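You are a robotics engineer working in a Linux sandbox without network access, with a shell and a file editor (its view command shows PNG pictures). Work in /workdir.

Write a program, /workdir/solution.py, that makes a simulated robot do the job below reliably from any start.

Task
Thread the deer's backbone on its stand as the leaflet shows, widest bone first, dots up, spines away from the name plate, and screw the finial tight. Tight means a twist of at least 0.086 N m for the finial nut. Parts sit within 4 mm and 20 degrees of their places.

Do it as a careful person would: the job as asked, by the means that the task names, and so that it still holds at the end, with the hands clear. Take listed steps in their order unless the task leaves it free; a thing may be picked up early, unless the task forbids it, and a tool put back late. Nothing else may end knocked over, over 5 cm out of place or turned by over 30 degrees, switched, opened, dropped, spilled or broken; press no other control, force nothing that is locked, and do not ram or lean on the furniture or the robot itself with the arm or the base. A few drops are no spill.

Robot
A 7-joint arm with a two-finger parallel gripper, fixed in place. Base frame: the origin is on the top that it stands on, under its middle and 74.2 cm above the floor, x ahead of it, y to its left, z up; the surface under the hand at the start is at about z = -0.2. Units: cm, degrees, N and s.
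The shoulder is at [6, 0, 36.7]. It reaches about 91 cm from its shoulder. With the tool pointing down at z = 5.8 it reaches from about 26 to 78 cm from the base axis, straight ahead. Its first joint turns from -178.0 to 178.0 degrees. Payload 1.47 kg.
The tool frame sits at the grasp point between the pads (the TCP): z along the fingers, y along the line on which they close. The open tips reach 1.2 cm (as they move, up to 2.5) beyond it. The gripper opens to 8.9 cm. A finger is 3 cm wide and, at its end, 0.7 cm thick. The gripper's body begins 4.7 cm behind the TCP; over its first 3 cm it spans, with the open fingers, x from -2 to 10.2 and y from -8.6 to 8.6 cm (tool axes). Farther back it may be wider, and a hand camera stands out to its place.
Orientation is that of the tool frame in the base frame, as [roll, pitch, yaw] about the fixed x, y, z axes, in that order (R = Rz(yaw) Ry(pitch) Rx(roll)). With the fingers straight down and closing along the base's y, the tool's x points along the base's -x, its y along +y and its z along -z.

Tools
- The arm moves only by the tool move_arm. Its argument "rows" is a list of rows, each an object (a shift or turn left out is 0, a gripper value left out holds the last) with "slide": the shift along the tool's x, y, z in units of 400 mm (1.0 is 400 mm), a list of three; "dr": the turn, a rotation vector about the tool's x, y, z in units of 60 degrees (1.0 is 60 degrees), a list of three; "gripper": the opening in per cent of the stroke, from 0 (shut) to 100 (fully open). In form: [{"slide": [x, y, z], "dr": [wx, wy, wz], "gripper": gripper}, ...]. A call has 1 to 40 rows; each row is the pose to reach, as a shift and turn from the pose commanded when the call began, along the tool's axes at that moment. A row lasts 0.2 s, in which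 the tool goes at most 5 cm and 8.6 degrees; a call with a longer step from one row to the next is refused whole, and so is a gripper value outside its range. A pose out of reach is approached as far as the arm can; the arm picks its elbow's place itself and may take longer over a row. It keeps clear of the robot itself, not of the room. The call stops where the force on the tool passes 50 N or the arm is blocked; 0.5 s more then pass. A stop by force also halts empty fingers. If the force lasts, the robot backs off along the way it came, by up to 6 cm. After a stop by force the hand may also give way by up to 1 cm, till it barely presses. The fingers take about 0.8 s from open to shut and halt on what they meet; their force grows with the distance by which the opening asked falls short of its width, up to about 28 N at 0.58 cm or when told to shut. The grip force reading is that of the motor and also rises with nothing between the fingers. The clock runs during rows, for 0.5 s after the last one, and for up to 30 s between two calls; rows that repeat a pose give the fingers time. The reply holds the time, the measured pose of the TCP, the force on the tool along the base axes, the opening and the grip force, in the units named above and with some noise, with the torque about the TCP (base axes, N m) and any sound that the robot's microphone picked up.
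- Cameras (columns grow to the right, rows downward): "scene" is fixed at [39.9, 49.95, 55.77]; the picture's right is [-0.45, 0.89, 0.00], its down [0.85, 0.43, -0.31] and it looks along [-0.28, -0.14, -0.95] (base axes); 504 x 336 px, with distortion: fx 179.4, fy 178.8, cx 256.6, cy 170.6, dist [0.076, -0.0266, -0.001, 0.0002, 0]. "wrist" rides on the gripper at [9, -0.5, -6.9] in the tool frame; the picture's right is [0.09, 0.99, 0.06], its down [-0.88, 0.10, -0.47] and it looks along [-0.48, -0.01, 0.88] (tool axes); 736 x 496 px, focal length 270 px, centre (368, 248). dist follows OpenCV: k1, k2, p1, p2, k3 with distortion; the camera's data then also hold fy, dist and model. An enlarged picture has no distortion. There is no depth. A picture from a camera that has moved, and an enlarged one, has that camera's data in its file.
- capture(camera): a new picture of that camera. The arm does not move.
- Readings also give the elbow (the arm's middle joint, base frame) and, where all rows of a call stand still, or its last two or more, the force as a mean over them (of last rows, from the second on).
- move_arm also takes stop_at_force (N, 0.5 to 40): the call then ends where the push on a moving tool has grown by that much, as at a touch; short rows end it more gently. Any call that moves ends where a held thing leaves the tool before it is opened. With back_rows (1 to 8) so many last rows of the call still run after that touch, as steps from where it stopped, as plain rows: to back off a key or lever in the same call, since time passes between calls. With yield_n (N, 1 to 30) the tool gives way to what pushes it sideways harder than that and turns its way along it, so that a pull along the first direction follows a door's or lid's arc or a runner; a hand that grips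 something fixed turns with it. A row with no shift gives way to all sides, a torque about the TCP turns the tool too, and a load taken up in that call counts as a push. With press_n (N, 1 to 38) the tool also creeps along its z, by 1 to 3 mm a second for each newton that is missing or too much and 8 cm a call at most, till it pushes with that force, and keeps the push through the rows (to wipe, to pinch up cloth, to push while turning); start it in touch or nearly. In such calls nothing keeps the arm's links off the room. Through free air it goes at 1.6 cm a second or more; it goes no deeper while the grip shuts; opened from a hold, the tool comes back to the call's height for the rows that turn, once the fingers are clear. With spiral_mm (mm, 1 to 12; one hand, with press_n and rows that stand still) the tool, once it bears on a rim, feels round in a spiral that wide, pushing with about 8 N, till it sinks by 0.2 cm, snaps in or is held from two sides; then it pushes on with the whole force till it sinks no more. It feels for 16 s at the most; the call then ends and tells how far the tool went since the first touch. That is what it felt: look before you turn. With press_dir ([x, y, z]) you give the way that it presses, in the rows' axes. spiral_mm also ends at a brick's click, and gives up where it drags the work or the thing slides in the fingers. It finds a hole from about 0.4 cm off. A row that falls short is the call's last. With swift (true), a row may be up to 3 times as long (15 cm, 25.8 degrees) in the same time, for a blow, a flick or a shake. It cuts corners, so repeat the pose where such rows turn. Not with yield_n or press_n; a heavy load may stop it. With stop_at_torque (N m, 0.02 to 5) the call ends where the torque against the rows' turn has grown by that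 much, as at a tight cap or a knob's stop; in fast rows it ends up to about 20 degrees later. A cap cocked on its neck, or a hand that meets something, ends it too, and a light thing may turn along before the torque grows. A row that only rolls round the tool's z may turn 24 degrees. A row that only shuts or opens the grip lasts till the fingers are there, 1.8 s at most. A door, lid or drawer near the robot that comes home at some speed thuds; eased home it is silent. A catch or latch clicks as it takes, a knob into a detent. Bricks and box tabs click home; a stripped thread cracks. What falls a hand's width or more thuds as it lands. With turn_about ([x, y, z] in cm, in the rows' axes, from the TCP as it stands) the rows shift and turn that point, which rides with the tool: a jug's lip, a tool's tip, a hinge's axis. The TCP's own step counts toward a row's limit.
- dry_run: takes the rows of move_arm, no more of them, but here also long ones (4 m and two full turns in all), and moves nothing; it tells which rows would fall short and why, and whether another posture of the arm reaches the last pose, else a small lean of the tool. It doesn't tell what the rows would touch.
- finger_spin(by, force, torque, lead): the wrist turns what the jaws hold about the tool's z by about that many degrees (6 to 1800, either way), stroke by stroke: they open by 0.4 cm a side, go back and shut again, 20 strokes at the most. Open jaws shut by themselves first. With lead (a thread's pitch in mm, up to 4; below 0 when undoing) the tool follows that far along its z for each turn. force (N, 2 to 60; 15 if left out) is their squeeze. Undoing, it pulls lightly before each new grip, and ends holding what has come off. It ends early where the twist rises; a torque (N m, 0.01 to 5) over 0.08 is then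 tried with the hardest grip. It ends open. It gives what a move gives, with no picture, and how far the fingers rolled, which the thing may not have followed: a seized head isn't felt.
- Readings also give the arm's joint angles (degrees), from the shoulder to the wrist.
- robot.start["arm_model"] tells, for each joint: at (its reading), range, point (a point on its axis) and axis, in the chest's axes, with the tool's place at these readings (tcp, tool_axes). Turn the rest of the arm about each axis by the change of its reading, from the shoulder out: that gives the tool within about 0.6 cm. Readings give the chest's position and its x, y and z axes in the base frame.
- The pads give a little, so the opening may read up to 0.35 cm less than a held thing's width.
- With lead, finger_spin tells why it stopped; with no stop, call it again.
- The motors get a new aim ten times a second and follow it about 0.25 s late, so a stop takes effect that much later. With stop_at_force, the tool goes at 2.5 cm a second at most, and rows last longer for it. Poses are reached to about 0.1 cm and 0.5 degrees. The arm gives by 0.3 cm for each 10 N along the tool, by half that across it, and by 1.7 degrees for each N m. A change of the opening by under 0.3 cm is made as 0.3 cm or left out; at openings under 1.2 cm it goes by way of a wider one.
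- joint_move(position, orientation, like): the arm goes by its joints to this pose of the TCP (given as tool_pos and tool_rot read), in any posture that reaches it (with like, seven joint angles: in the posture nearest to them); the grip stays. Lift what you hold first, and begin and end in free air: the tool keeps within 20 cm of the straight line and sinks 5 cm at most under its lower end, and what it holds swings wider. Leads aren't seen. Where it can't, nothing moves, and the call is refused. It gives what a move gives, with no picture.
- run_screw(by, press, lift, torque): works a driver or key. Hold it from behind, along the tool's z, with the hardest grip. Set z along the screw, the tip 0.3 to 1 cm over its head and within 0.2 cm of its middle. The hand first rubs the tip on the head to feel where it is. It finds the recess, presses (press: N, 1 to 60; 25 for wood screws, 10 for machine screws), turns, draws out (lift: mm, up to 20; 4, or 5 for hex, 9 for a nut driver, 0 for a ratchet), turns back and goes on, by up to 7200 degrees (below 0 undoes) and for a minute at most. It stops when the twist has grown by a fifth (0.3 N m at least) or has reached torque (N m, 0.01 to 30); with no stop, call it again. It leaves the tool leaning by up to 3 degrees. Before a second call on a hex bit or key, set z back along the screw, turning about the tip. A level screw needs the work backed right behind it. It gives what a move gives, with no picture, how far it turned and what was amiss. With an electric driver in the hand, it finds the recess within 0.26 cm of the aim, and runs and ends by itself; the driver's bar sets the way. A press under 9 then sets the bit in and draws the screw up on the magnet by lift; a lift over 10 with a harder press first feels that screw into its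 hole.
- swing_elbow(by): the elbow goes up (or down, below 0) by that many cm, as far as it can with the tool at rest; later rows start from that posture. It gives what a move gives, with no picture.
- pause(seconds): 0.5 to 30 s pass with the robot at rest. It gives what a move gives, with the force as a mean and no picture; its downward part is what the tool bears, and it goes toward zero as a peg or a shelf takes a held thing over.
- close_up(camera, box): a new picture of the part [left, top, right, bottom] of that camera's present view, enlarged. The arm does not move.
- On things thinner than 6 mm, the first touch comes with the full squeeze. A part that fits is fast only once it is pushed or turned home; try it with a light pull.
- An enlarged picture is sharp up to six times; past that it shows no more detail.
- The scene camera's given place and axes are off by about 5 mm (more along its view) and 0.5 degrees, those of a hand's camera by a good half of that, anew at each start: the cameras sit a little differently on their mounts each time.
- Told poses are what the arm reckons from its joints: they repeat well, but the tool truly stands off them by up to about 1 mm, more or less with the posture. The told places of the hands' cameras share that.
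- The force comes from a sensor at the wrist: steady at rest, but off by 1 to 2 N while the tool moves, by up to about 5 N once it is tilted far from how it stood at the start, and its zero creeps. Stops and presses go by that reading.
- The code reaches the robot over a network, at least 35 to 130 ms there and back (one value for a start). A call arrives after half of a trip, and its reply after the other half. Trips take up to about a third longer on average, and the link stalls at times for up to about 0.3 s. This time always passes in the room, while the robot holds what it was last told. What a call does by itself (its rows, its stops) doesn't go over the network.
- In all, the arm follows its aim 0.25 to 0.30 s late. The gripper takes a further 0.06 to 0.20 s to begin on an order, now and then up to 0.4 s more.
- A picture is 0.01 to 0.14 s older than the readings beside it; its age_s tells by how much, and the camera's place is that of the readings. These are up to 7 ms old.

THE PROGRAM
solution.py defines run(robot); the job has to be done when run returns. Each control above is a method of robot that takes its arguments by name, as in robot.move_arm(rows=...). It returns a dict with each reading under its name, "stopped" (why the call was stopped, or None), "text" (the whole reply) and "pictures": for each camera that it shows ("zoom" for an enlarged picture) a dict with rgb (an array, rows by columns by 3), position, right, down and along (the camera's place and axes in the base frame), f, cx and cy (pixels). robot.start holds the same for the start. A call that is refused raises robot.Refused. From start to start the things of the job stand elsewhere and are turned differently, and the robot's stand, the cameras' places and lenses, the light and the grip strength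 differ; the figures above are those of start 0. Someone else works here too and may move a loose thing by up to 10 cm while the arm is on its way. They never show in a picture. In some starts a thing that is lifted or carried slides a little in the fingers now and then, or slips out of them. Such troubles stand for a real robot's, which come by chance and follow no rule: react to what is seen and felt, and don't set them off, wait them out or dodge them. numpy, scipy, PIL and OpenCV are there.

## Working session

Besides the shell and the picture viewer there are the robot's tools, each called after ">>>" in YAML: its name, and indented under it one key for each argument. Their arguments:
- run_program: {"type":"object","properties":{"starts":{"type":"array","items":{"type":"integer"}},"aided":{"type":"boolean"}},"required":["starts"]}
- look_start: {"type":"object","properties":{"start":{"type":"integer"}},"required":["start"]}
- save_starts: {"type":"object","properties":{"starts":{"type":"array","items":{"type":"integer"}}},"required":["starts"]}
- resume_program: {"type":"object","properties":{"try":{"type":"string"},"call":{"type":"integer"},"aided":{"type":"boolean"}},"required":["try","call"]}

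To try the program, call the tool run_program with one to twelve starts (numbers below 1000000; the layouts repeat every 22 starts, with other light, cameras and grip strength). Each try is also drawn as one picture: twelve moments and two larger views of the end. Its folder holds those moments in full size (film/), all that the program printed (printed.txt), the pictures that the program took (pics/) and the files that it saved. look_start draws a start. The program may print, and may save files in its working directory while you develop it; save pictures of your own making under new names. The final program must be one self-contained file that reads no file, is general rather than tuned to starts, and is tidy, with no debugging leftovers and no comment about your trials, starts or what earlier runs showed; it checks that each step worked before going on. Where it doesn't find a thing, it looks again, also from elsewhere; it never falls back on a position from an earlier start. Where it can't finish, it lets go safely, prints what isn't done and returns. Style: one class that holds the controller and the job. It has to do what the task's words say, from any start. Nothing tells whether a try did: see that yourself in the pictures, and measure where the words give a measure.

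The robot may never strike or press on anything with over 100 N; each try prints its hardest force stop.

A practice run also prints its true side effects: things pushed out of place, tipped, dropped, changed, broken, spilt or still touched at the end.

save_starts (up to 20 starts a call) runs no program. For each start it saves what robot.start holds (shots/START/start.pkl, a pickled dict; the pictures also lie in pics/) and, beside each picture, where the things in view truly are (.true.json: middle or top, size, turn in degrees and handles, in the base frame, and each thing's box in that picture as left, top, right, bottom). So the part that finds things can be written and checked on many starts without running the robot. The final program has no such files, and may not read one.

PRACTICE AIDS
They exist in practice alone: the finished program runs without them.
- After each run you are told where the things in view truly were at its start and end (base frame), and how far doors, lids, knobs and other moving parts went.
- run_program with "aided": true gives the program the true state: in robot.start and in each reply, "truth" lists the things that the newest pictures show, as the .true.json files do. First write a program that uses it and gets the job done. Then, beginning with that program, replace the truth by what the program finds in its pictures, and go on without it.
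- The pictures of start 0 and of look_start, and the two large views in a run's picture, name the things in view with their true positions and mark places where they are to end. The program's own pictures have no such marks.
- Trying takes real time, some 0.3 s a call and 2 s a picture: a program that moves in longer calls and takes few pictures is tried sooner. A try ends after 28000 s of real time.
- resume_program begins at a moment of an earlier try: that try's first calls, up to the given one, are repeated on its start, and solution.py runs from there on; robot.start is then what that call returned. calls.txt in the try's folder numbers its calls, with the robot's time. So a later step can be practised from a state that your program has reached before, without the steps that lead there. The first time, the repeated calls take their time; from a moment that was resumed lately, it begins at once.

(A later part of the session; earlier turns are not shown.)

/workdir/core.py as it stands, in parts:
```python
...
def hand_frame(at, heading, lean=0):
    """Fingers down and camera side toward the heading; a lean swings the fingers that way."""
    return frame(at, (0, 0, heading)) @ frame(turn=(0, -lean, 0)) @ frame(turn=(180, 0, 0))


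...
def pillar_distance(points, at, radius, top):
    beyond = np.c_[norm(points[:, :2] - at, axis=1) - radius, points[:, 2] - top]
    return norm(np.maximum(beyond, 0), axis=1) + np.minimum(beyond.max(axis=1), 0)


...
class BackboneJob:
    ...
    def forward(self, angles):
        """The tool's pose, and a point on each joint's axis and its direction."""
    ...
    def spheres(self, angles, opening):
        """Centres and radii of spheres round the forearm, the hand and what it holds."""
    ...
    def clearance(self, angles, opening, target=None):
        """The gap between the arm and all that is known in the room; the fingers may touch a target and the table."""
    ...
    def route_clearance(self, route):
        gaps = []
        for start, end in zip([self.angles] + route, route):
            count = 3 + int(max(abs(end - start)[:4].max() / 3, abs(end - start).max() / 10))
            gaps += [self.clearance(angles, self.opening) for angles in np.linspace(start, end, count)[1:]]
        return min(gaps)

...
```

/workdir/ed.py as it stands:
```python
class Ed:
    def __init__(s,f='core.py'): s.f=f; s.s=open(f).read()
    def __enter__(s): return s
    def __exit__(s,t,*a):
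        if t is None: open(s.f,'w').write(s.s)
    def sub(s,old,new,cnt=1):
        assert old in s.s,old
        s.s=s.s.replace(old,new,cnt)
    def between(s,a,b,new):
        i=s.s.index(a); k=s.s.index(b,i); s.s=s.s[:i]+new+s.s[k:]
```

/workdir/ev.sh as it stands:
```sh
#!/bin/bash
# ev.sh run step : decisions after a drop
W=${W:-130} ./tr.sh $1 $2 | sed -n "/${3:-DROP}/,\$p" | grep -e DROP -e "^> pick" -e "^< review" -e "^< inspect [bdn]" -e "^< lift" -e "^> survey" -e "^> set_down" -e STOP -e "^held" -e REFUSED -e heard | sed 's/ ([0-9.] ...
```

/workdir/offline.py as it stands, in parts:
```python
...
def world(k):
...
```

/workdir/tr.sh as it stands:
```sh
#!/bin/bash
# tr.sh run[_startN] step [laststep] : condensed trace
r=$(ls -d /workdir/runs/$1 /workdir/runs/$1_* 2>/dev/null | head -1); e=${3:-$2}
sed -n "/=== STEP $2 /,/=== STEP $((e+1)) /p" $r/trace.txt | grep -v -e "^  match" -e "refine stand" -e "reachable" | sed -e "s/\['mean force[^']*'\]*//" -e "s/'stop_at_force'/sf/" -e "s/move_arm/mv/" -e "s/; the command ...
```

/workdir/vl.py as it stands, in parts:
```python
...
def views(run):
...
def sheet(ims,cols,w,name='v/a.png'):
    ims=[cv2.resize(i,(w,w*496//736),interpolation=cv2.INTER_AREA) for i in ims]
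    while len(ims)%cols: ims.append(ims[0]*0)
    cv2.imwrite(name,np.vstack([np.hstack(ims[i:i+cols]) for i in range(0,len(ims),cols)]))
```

View /workdir/runs/025_start6/film.png

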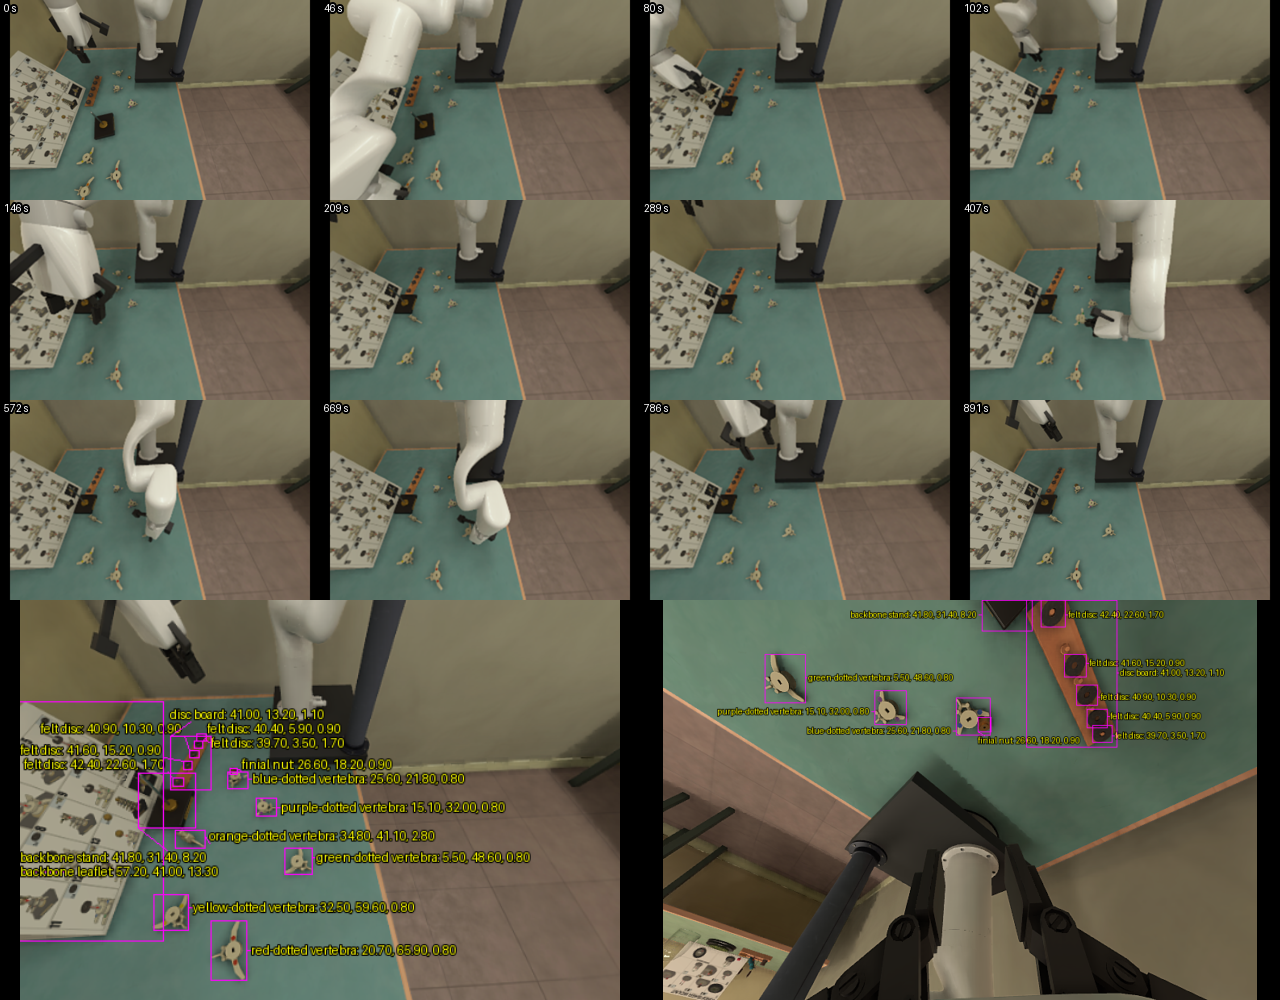

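```bash
cd /workdir && W=175 ./tr.sh 025_start6 4 | grep -v -e refine -e "^spot" -e "inspect None" | head -50
```

```text
=== STEP 4 after call 97
> fetch bone 1
   #98 t130.1 mv 2  [19.01, 45.01, 16.19] F [-0.3, 0.0, -0.2] Tz 0.0 w 8.86 0.0  
   #99 t131.1 mv 2  [19.01, 45.01, 16.19] F [-0.4, -0.1, -0.3] Tz 0.0 w 8.86 0.1  
> survey  [19. 45.]
   #100 t132.8 joint_move   [27.0, 36.34, 34.99] F [-0.4, 0.2, -0.5] Tz -0.05 w 8.86 0.1 q [ 59 -24   1 144   1  40  -1]  
   #105 t138.2 joint_move   [6.05, 33.01, 35.02] F [0.7, 0.1, -0.2] Tz 0.0 w 8.86 0.1 q [ 99 -32   3 145 -20  66  90]  
   #109 t142.9 joint_move   [20.52, 54.06, 34.92] F [-0.6, 0.0, -0.2] Tz -0.09 w 8.86 0.1 q [ 76  -1  -1 126   0  25   0]  
   #116 t149.4 joint_move   [38.99, -0.02, 35.05] F [0.5, -0.1, -0.4] Tz -0.01 w 8.86 0.0 q [ 13 -32  -1 144 -22  66  92]  
   #123 t156.0 joint_move   [45.59, 39.65, 35.04] F [0.1, -0.2, -0.2] Tz -0.02 w 8.86 0.1 q [ 42  -1   3 126   0  25   0]  
   #127 t160.6 joint_move   [6.0, 32.97, 34.97] F [-1.1, 0.0, 0.3] Tz -0.03 w 8.86 0.0 q [ 77 -32   0 145  22  66 -92]  
   #133 t166.5 joint_move   [5.97, 56.0, 34.99] F [-0.5, 0.4, 0.2] Tz -0.08 w 8.86 0.1 q [ 85  -1   5 126   0  25   0]  
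   #141 t173.5 joint_move   [39.27, 29.58, 34.8] F [-0.4, 0.4, -0.2] Tz -0.04 w 8.86 0.0 q [ 36 -16   3 136  11  45 -46]  
   #142 t175.2 joint_move   [38.99, 0.01, 35.0] F [-0.3, 0.4, 0.0] Tz -0.05 w 8.86 0.1 q [-14 -32   1 144  22  66 -92]  
   #148 t181.7 joint_move   [34.06, 48.42, 34.97] F [0.1, 0.4, -0.1] Tz -0.05 w 8.86 0.1 q [ 55  -1   4 126   1  25   0]  
   #153 t187.6 joint_move   [37.94, 8.51, 35.03] F [0.1, -0.4, -0.2] Tz 0.02 w 8.86 0.1 q [ 28 -32   0 144 -22  66  91]  
   #159 t195.2 joint_move   [14.52, 31.92, 34.94] F [-0.8, 0.2, 0.4] Tz -0.03 w 8.86 0.0 q [ 62 -32   0 144  22  66 -91]  
   #165 t201.0 joint_move   [48.02, 0.04, 34.95] F [0.2, 0.2, -0.2] Tz -0.02 w 8.86 0.0 q [  1 -24  -1 144   0  41   0]  
   #172 t207.0 joint_move   [54.45, 27.85, 34.98] F [0.7, 0.2, -0.1] Tz -0.02 w 8.86 0.0 q [ 26  -1   4 127   0  25   0]  
   #177 t213.0 joint_move   [22.54, 28.58, 35.07] F [-0.5, 0.2, 0.0] Tz -0.03 w 8.86 0.2 q [ 47 -32   0 145  22  66 -91]  
< survey False (136.9s)
> survey  [19. 45.]
   #182 t218.2 joint_move   [26.99, 36.39, 34.99] F [-0.1, 0.0, -0.1] Tz -0.03 w 8.86 0.1 q [ 58 -24   2 143   1  41   0]  
   #186 t222.9 joint_move   [6.02, 33.0, 34.96] F [0.5, -0.3, -0.5] Tz 0.01 w 8.86 0.0 q [100 -32   3 145 -20  65  90]  
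   #190 t227.7 joint_move   [20.54, 54.14, 34.97] F [-0.1, 0.2, -0.2] Tz -0.05 w 8.86 0.2 q [ 76  -1  -1 126   1  24  -1]  
   #197 t234.1 joint_move   [38.95, -0.03, 34.98] F [0.3, -0.2, -0.4] Tz 0.0 w 8.86 0.1 q [ 13 -32   0 145 -22  66  92]  
   #204 t240.5 joint_move   [45.68, 39.6, 34.99] F [0.1, 0.3, -0.5] Tz -0.05 w 8.86 0.1 q [ 44  -1   1 126   0  24   0]  
   #209 t245.8 joint_move   [5.97, 32.93, 35.01] F [-0.8, 0.5, 0.0] Tz 0.0 w 8.86 0.1 q [ 77 -32   1 145  22  66 -92]  
   #215 t251.9 joint_move   [6.02, 56.01, 34.99] F [-0.7, 0.1, 0.0] Tz -0.09 w 8.86 0.0 q [ 88  -1   2 126   0  25   0]  
   #222 t258.3 joint_move   [39.26, 29.66, 34.89] F [-0.1, 0.1, -0.1] Tz -0.02 w 8.86 0.0 q [ 37 -16   2 135  11  46 -46]  
   #223 t260.1 joint_move   [38.93, 0.04, 34.98] F [-0.4, 0.1, -0.3] Tz -0.04 w 8.86 0.0 q [-14 -32   1 145  22  66 -92]  
   #229 t266.8 joint_move   [34.05, 48.45, 34.98] F [0.2, 0.2, -0.4] Tz -0.04 w 8.86 0.0 q [ 52  -1   8 127   0  24   0]  
   #234 t272.8 joint_move   [37.83, 8.57, 34.99] F [0.6, -0.1, -0.3] Tz -0.02 w 8.86 0.0 q [ 28 -32   0 145 -22  66  91]  
   #241 t280.9 joint_move   [14.59, 31.92, 35.06] F [-0.6, -0.4, 0.0] Tz -0.05 w 8.86 0.0 q [ 62 -32   0 144  22  66 -91]  
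   #247 t286.8 joint_move   [48.02, 0.01, 35.01] F [0.5, 0.4, -0.4] Tz -0.03 w 8.86 0.0 q [  0 -24   0 144   0  41   0]  
   #254 t292.2 joint_move   [54.5, 28.14, 35.05] F [0.7, 0.3, -0.5] Tz -0.03 w 8.86 0.0 q [ 29  -1   1 126   0  25   0]  
   #258 t297.0 joint_move   [22.43, 28.61, 35.02] F [-0.7, 0.2, -0.2] Tz -0.05 w 8.86 0.1 q [ 48 -32   0 145  22  66 -91]  
< survey False (137.5s)
   #263 t300.8 mv 2 {sf: 8} [22.48, 28.59, 35.0] F [-0.5, 0.1, 0.0] Tz -0.04 w 8.86 0.0  
   #264 t301.7 mv 2  [22.48, 28.6, 35.0] F [-0.5, 0.1, -0.1] Tz -0.04 w 8.86 0.0  
=== STEP 5 after call 264
```

```bash
cd /workdir && W=175 ./tr.sh 025_start6 2 | grep -v -e refine -e "^spot" -e "inspect None" | tail -32
```

```text
< pick True (11.9s)
> set_down 0
   #51 t56.6 joint_move   [9.33, 54.5, 7.77] F [-0.6, 0.4, 0.2] Tz -0.01 w 5.67 28.1 q [ 86  35  -1 115  20  26 -72]  
   #52 t61.3 mv 21 {sf: 3} [9.33, 54.57, 2.84] F [0.4, 0.2, 0.4] Tz 0.0 w 5.67 27.7  
   #53 t62.5 mv 2  [9.33, 54.57, 2.84] F [0.1, 0.0, 0.1] Tz 0.0 w 6.83 0.1  
   #54 t63.7 mv 3  [9.34, 54.52, 7.84] F [-0.5, 0.3, 0.0] Tz -0.01 w 6.83 0.0  
< set_down True (9.1s)
> pick bone1 [ 8.25 53.75 -0.11] yaw -40.0 [1]
   #55 t65.2 mv 2  [9.35, 54.52, 7.82] F [-0.2, 0.2, 0.0] Tz -0.01 w 2.17 0.1  
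   #56 t67.4 joint_move   [11.05, 57.03, 7.72] F [0.1, 0.3, -0.2] Tz -0.01 w 2.17 0.0 q [  82   41    3  103   -4   36 -143]  
> review bone1 [ 8.25 53.75 -0.11] yaw -40.0
   #57 t68.4 pause  {'seconds': 0.5} [11.04, 57.03, 7.73] F [0.2, 0.2, -0.2] Tz 0.0 w 2.17 0.0  
< inspect bone1 [ 8.18 53.76 -0.11] yaw -39.6 (1.3s)
< review bone1 [ 8.18 53.76 -0.11] yaw -39.6 (1.9s)
> lift bone1 [ 8.18 53.76 -0.11] yaw -39.6 
   #59 t69.8 mv 3  [10.9, 57.08, 5.17] F [0.1, 0.3, 0.2] Tz -0.01 w 2.17 0.1  
   #60 t72.0 mv 8 {sf: 5} [10.88, 57.07, 2.68] F [0.1, 0.1, 0.3] Tz 0.0 w 2.17 0.1  
   #61 t73.6 mv 2  [10.88, 57.06, 2.66] F [-0.1, 0.1, 0.0] Tz 0.0 w 0.35 25.3  
   #62 t75.5 mv 7  [10.89, 57.05, 4.06] F [-0.3, 0.2, -0.2] Tz 0.01 w 0.35 25.8  
   #63 t77.1 mv 5  [10.91, 57.1, 7.66] F [-0.2, 0.3, -0.5] Tz 0.0 w 0.35 25.7  
< lift True (7.6s)
< pick True (11.7s)
< fetch None (33.0s)
held True ([4.305, 0.015, 2.794], 'axis', array([-0.31, -0.05]))
   #65 t79.9 joint_move   [45.76, 32.46, 15.45] F [-3.3, 2.8, -0.6] Tz -0.1 w 0.35 25.1 q [  29   28    4  109   18   54 -135]  
   #66 t81.6 joint_move   [53.69, -1.5, 26.01] F [-0.4, 0.6, 0.0] Tz -0.1 w 0.35 25.9 q [ -20   15    1  115   42   71 -129]  
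   #67 t82.7 joint_move   [53.78, -1.52, 12.38] F [0.2, 0.3, 0.0] Tz -0.05 w 0.35 25.5 q [ -20   31    3  116   48   57 -142]  
!!! DROP
   #68 t84.3 mv 2  [53.76, -1.55, 12.42] F [-0.1, 0.5, 0.0] Tz -0.07 w 4.97 0.0  , 'heard: thud']
   #69 t85.7 mv 2  [53.76, -1.47, 12.4] F [-0.4, 0.4, 0.0] Tz -0.09 w 5.95 0.0  
   #70 t89.2 joint_move   [53.79, -1.44, 15.41] F [-0.2, 0.0, -0.3] Tz 0.0 w 5.95 0.0 q [  0  17  -2 127   0  36   0]  
=== STEP 3 after call 70
```

```bash
cd /workdir && cat > /tmp/t.py <<'EOF'
from offline import *
j=world(6); j.loose=[p for p in j.loose if (p.kind,p.rank)!=('bone',1)]
j.held=Record(kind='bone',rank=1,in_hand=inv(hand_frame((0,3.05*j.scale+1.5,2.8),-90)))
a=np.array([82,41,3,103,-4,36,-143.]); b=np.array([-20,15,1,115,42,71,-129.])
for q in np.linspace(a,b,21)[:13]:
    T=j.forward(q)[0]; c,r=j.spheres(q,.35); d=pillar_distance(c,j.stand.pose[:2,3],.8,17.4)-r
    print(T[:3,3],'bone',(T@j.held.in_hand)[:3,3],'gap %.1f'%j.clearance(q,.35),'rod %.1f'%d.min(),d.argmin())
EOF
python3 /tmp/t.py; grep -A14 "^adjust" runs/025_start6/trace.txt | grep stand; grep "^spot" runs/025_start6/trace.txt | head -3 | sed 's/.*leaflet//'; sed -n 64,68p runs/025_start6/calls.txt | cut -c1-300; ls runs/025_start6/film
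```

```text
[11.3 57.   7.6] bone [ 8.6 53.7  4.7] gap 4.5 rod 15.0 16
[16.  55.7  8.3] bone [12.8 52.7  5.6] gap 5.3 rod 10.4 16
[20.5 54.1  9. ] bone [16.9 51.5  6.4] gap 6.1 rod 6.0 16
[24.7 52.1  9.7] bone [20.7 50.   7.3] gap 2.0 rod 2.0 16
[28.7 49.8 10.5] bone [24.4 48.3  8.2] gap -0.4 rod -0.6 16
[32.3 47.3 11.2] bone [27.8 46.3  9.1] gap -0.6 rod -0.7 79
[35.7 44.6 12. ] bone [31.  44.2 10. ] gap -0.1 rod -0.2 21
[38.7 41.6 12.8] bone [33.9 41.9 11. ] gap 3.2 rod 3.2 91
[41.4 38.6 13.6] bone [36.6 39.4 12. ] gap 4.7 rod 6.4 91
[43.9 35.4 14.5] bone [39.2 36.9 13. ] gap 2.6 rod 10.0 91
[46.  32.1 15.3] bone [41.5 34.2 14. ] gap 1.0 rod 13.7 91
[47.9 28.8 16.2] bone [43.6 31.4 15.1] gap -0.3 rod 17.3 21
[49.4 25.4 17.2] bone [45.5 28.6 16.3] gap -1.2 rod 20.7 21
     stand 0 [28.86 44.7  -0.11] yaw 103.3 tilt 0.0
 [46.  41.  -0.5] yaw -87.0 tilt 0.0
 [46.  41.  -0.5] yaw -87.0 tilt 0.0
 [46.   41.   -0.11] yaw -87.0 tilt 0.0
64 77.2 s close_up
65 79.9 s joint_move
66 81.6 s joint_move
67 82.7 s joint_move
68 84.3 s move_arm
00_0s.png
01_46s.png
02_80s.png
03_102s.png
04_146s.png
05_209s.png
06_289s.png
07_407s.png
08_572s.png
09_669s.png
10_786s.png
11_891s.png
```

```bash
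cd /workdir && cat > /tmp/e.py <<'EOF'
from ed import Ed
with Ed() as e:
    e.between('''    def route_clearance''','''    def waypoint''','''    def is_clear(self, route, margin):
        """Whether the arm keeps this margin along a route; near an end that is tighter, it has to gain room steadily."""
        ends = [(self.forward(end)[0], self.clearance(end, self.opening)) for end in (self.angles, route[-1])]
        for start, end in zip([self.angles] + route, route):
            count = 3 + int(max(abs(end - start)[:4].max() / 2, abs(end - start).max() / 8))
            for angles in np.linspace(start, end, count)[1:]:
                tool = self.forward(angles)[0]
                needed = min(margin, *(gap - 0.5 + norm((tool - pose)[:3, 3]) / 5 for pose, gap in ends))
                if self.clearance(angles, self.opening) < needed:
                    return False
        return True

''')
    e.sub('''        wanted = min(3.0, 0.8 * min(self.clearance(end, self.opening) for end in (self.angles, angles)))
''','')
    e.sub('''        for least, route in product((wanted, wanted / 2, min(0.5, wanted - 0.5)), routes):
            if self.route_clearance(route) >= least:''','''        for margin, route in product((3, 1.5, 0.7), routes):
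            if self.is_clear(route, margin):''')
    e.sub("6, 6, 6.5, 7]","6, 6, 6.5, 6.5]")
EOF
python3 /tmp/e.py; echo 1; N=16 ./ev.sh 025_start1 3 fetch | grep -v inspect;  N=12 ./ev.sh 025_start1 5 fetch | grep -v inspect; echo 8; N=12 ./ev.sh 025_start8 3 fetch | grep -v inspect; echo 6;  N=12 ./ev.sh 025_start6 8 fetch | grep -v inspect;  N=22 ./ev.sh 025_start6 9 fetch | grep -v inspect; echo 11;  N=12 ./ev.sh 025_start11 3 fetch | grep -v inspect
```

```text
1
> survey  [ 38.3  -45.49]
> pick bone0 [ 49.19 -41.99   1.07] yaw 93.3 tilt 180.0 [9]
< review bone0 [ 49.15 -41.86   1.07] yaw 93.5 tilt 180.0
< lift True
> set_down 180
   #92 t94.2 joint_move   [40.18, -37.07, 7.06] F [0.5, 0.3, 0.3] Tz 0.01 w 0.0 23.0 q [-49  32   1 120  -1  27 -56] STOP the held
> survey  [ 40.19 -37.07]
> pick bone0 [ 38.28 -40.25   1.07] yaw 92.5 tilt 180.0 [9]
< review bone0 [ 38.27 -40.16   1.07] yaw 92.4 tilt 180.0
< lift True
> set_down 180
> pick bone0 [ 52.25 -32.25   1.07] yaw 140.0 tilt 180.0 [1]
> survey  [ 56.27 -36.99]
> pick bone5 [ 35.75 -38.8    1.07] yaw 99.5 tilt 180.0 [2]
< review bone5 [ 35.77 -38.8   -0.76] yaw -80.5
> pick bone5 [ 35.77 -38.8   -0.76] yaw -80.5 [1]
< review bone5 [ 35.77 -38.83   1.07] yaw 99.4 tilt 180.0
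> pick bone5 [ 35.77 -38.83   1.07] yaw 99.4 tilt 180.0 [2]
< review bone5 [ 35.77 -38.81  -0.76] yaw -80.6
> pick bone5 [ 35.77 -38.81  -0.76] yaw -80.6 [1]
8
> survey  [38.95 30.9 ]
6
> survey  [ 4.31 48.07]
> pick bone3 [-7.9  47.87  1.64] yaw -60.9 tilt 180.0 [12]
< review bone3 [-7.83 47.9   1.64] yaw -61.1 tilt 180.0
< lift True
> set_down 180
> pick bone3 [ 6.5  48.    1.64] yaw -120.0 tilt 180.0 [2]
   REFUSED joint_move {'position': [2.446410679363524, 50.33692356646752, 7.830194392247508], 'orientation': [179.99890819694951, 
< review bone3 [ 6.62 47.97 -0.11] yaw 60.8
> pick bone3 [ 6.62 47.97 -0.11] yaw 60.8 [1]
> pick nut0 [19.15 11.31 -0.11] yaw 0.0 [46]
< review nut0 [19.38 11.57  0.14] yaw -43.8 tilt 20.3
> pick nut0 [19.38 11.57  0.14] yaw -43.8 tilt 20.3 [10]
< review nut0 [19.37 11.44  0.08] yaw -58.9 tilt 15.0
   #472 t709.8 mv 4  [19.33, 11.67, 8.16] F [0.7, -0.3, -0.3] Tz -0.06 w 0.0 22.2 STOP stopped in row 4: the held thing left the t
< lift False
> pick nut0 [19.37 11.44  0.08] yaw -58.9 tilt 15.0 [20]
< review None
> survey  [19.21 11.38]
> pick nut0 [40.53  2.64  2.02] yaw -118.6 tilt 26.8 [1]
< review nut0 [40.21  3.42  0.95] yaw -64.1 tilt 33.9
> pick nut0 [40.21  3.42  0.95] yaw -64.1 tilt 33.9 [34]
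< review nut0 [40.74  3.81  0.26] yaw -57.8 tilt 30.4
> pick nut0 [40.74  3.81  0.26] yaw -57.8 tilt 30.4 [1]
< review None
> survey  [39.55  3.09]
11
> survey  [ 55.22 -36.27]
> pick bone1 [ 35.18 -46.75   1.6 ] yaw 32.2 tilt 180.0 [9]
< review bone1 [ 35.19 -46.76   1.6 ] yaw 32.0 tilt 180.0
< lift True
> set_down 180
> pick bone1 [ 52.   -31.25   1.6 ] yaw -20.0 tilt 180.0 [2]
< review bone1 [ 51.99 -31.24   1.6 ] yaw -19.9 tilt 180.0
< lift True
> set_down 55
```

```bash
cd /workdir && W=120 ./tr.sh 025_start6 9 | grep "refine nut" | head -10; a=$(./tr.sh 025_start6 9 | grep -o "refine nut pic\[[0-9]*" | cut -d[ -f2 | uniq | head -2 | tr '\n' ','); b=$(./tr.sh 025_start1 5 | sed -n '/> review/,$p' | grep -o "refine bone pic\[[0-9]*" | cut -d[ -f2 | uniq | head -2| tr '\n' ','); c=$(./tr.sh 025_start6 8 | sed -n '/REFUSED/,$p' | grep -o "refine bone pic\[[0-9]*" | cut -d[ -f2 | uniq | head -1| tr '\n' ',');  d=$(./tr.sh 025_start11 3 | grep -o "refine bone pic\[[0-9]*" | cut -d[ -f2 | uniq | tail -1| tr '\n' ','); cat > /tmp/t.py <<EOF
from vl import *
ims=[]
for run,ks in (('025_start6',($a)),('025_start1',($b)),('025_start6',($c)),('025_start11',($d))):
    V=views(run)
    for k in ks:
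        im=cv2.imread(V[k]['file']); cv2.putText(im,f'{run[4:]} {k}',(10,30),0,1,(0,255,255),2); ims.append(im)
sheet(ims,3,500)
EOF
python3 /tmp/t.py
```

```text
  refine nut pic[207] q0.83 [19.1  11.28  0.09] yaw 0.0 d [-0.05 -0.03  0.2 ]
  refine nut pic[207] q0.86 [19.1  11.29  0.08] yaw -0.1 tilt 0.7 d [-0.05 -0.02  0.19]
  refine nut pic[207] q0.57 [18.52 11.22  0.97] yaw 104.0 tilt 119.8 d [ 0.13  0.2  -0.6 ]
  refine nut pic[207] q0.50 [18.27 11.13  1.  ] yaw 101.7 tilt 88.0 d [0.06 0.05 0.  ]
  refine nut pic[207] q0.99 [19.43 11.62 -0.12] yaw -31.9 tilt 20.3 d [ 0.03 -0.15 -0.38]
  refine nut pic[208] q0.84 [19.11 11.29  0.06] yaw 0.0 d [ 0.01 -0.01  0.17]
  refine nut pic[208] q0.87 [19.12 11.26  0.11] yaw -0.2 tilt 1.0 d [ 0.01 -0.03  0.22]
  refine nut pic[208] q0.75 [19.06 11.21  1.72] yaw 14.6 tilt 170.5 d [-0.04 -0.08 -0.2 ]
  refine nut pic[208] q0.63 [19.95 11.56  1.1 ] yaw -73.7 tilt 97.2 d [0.01 0.13 0.1 ]
  refine nut pic[208] q1.00 [19.38 11.45 -0.02] yaw -59.5 tilt 15.0 d [-0.2  -0.1  -0.28]
```

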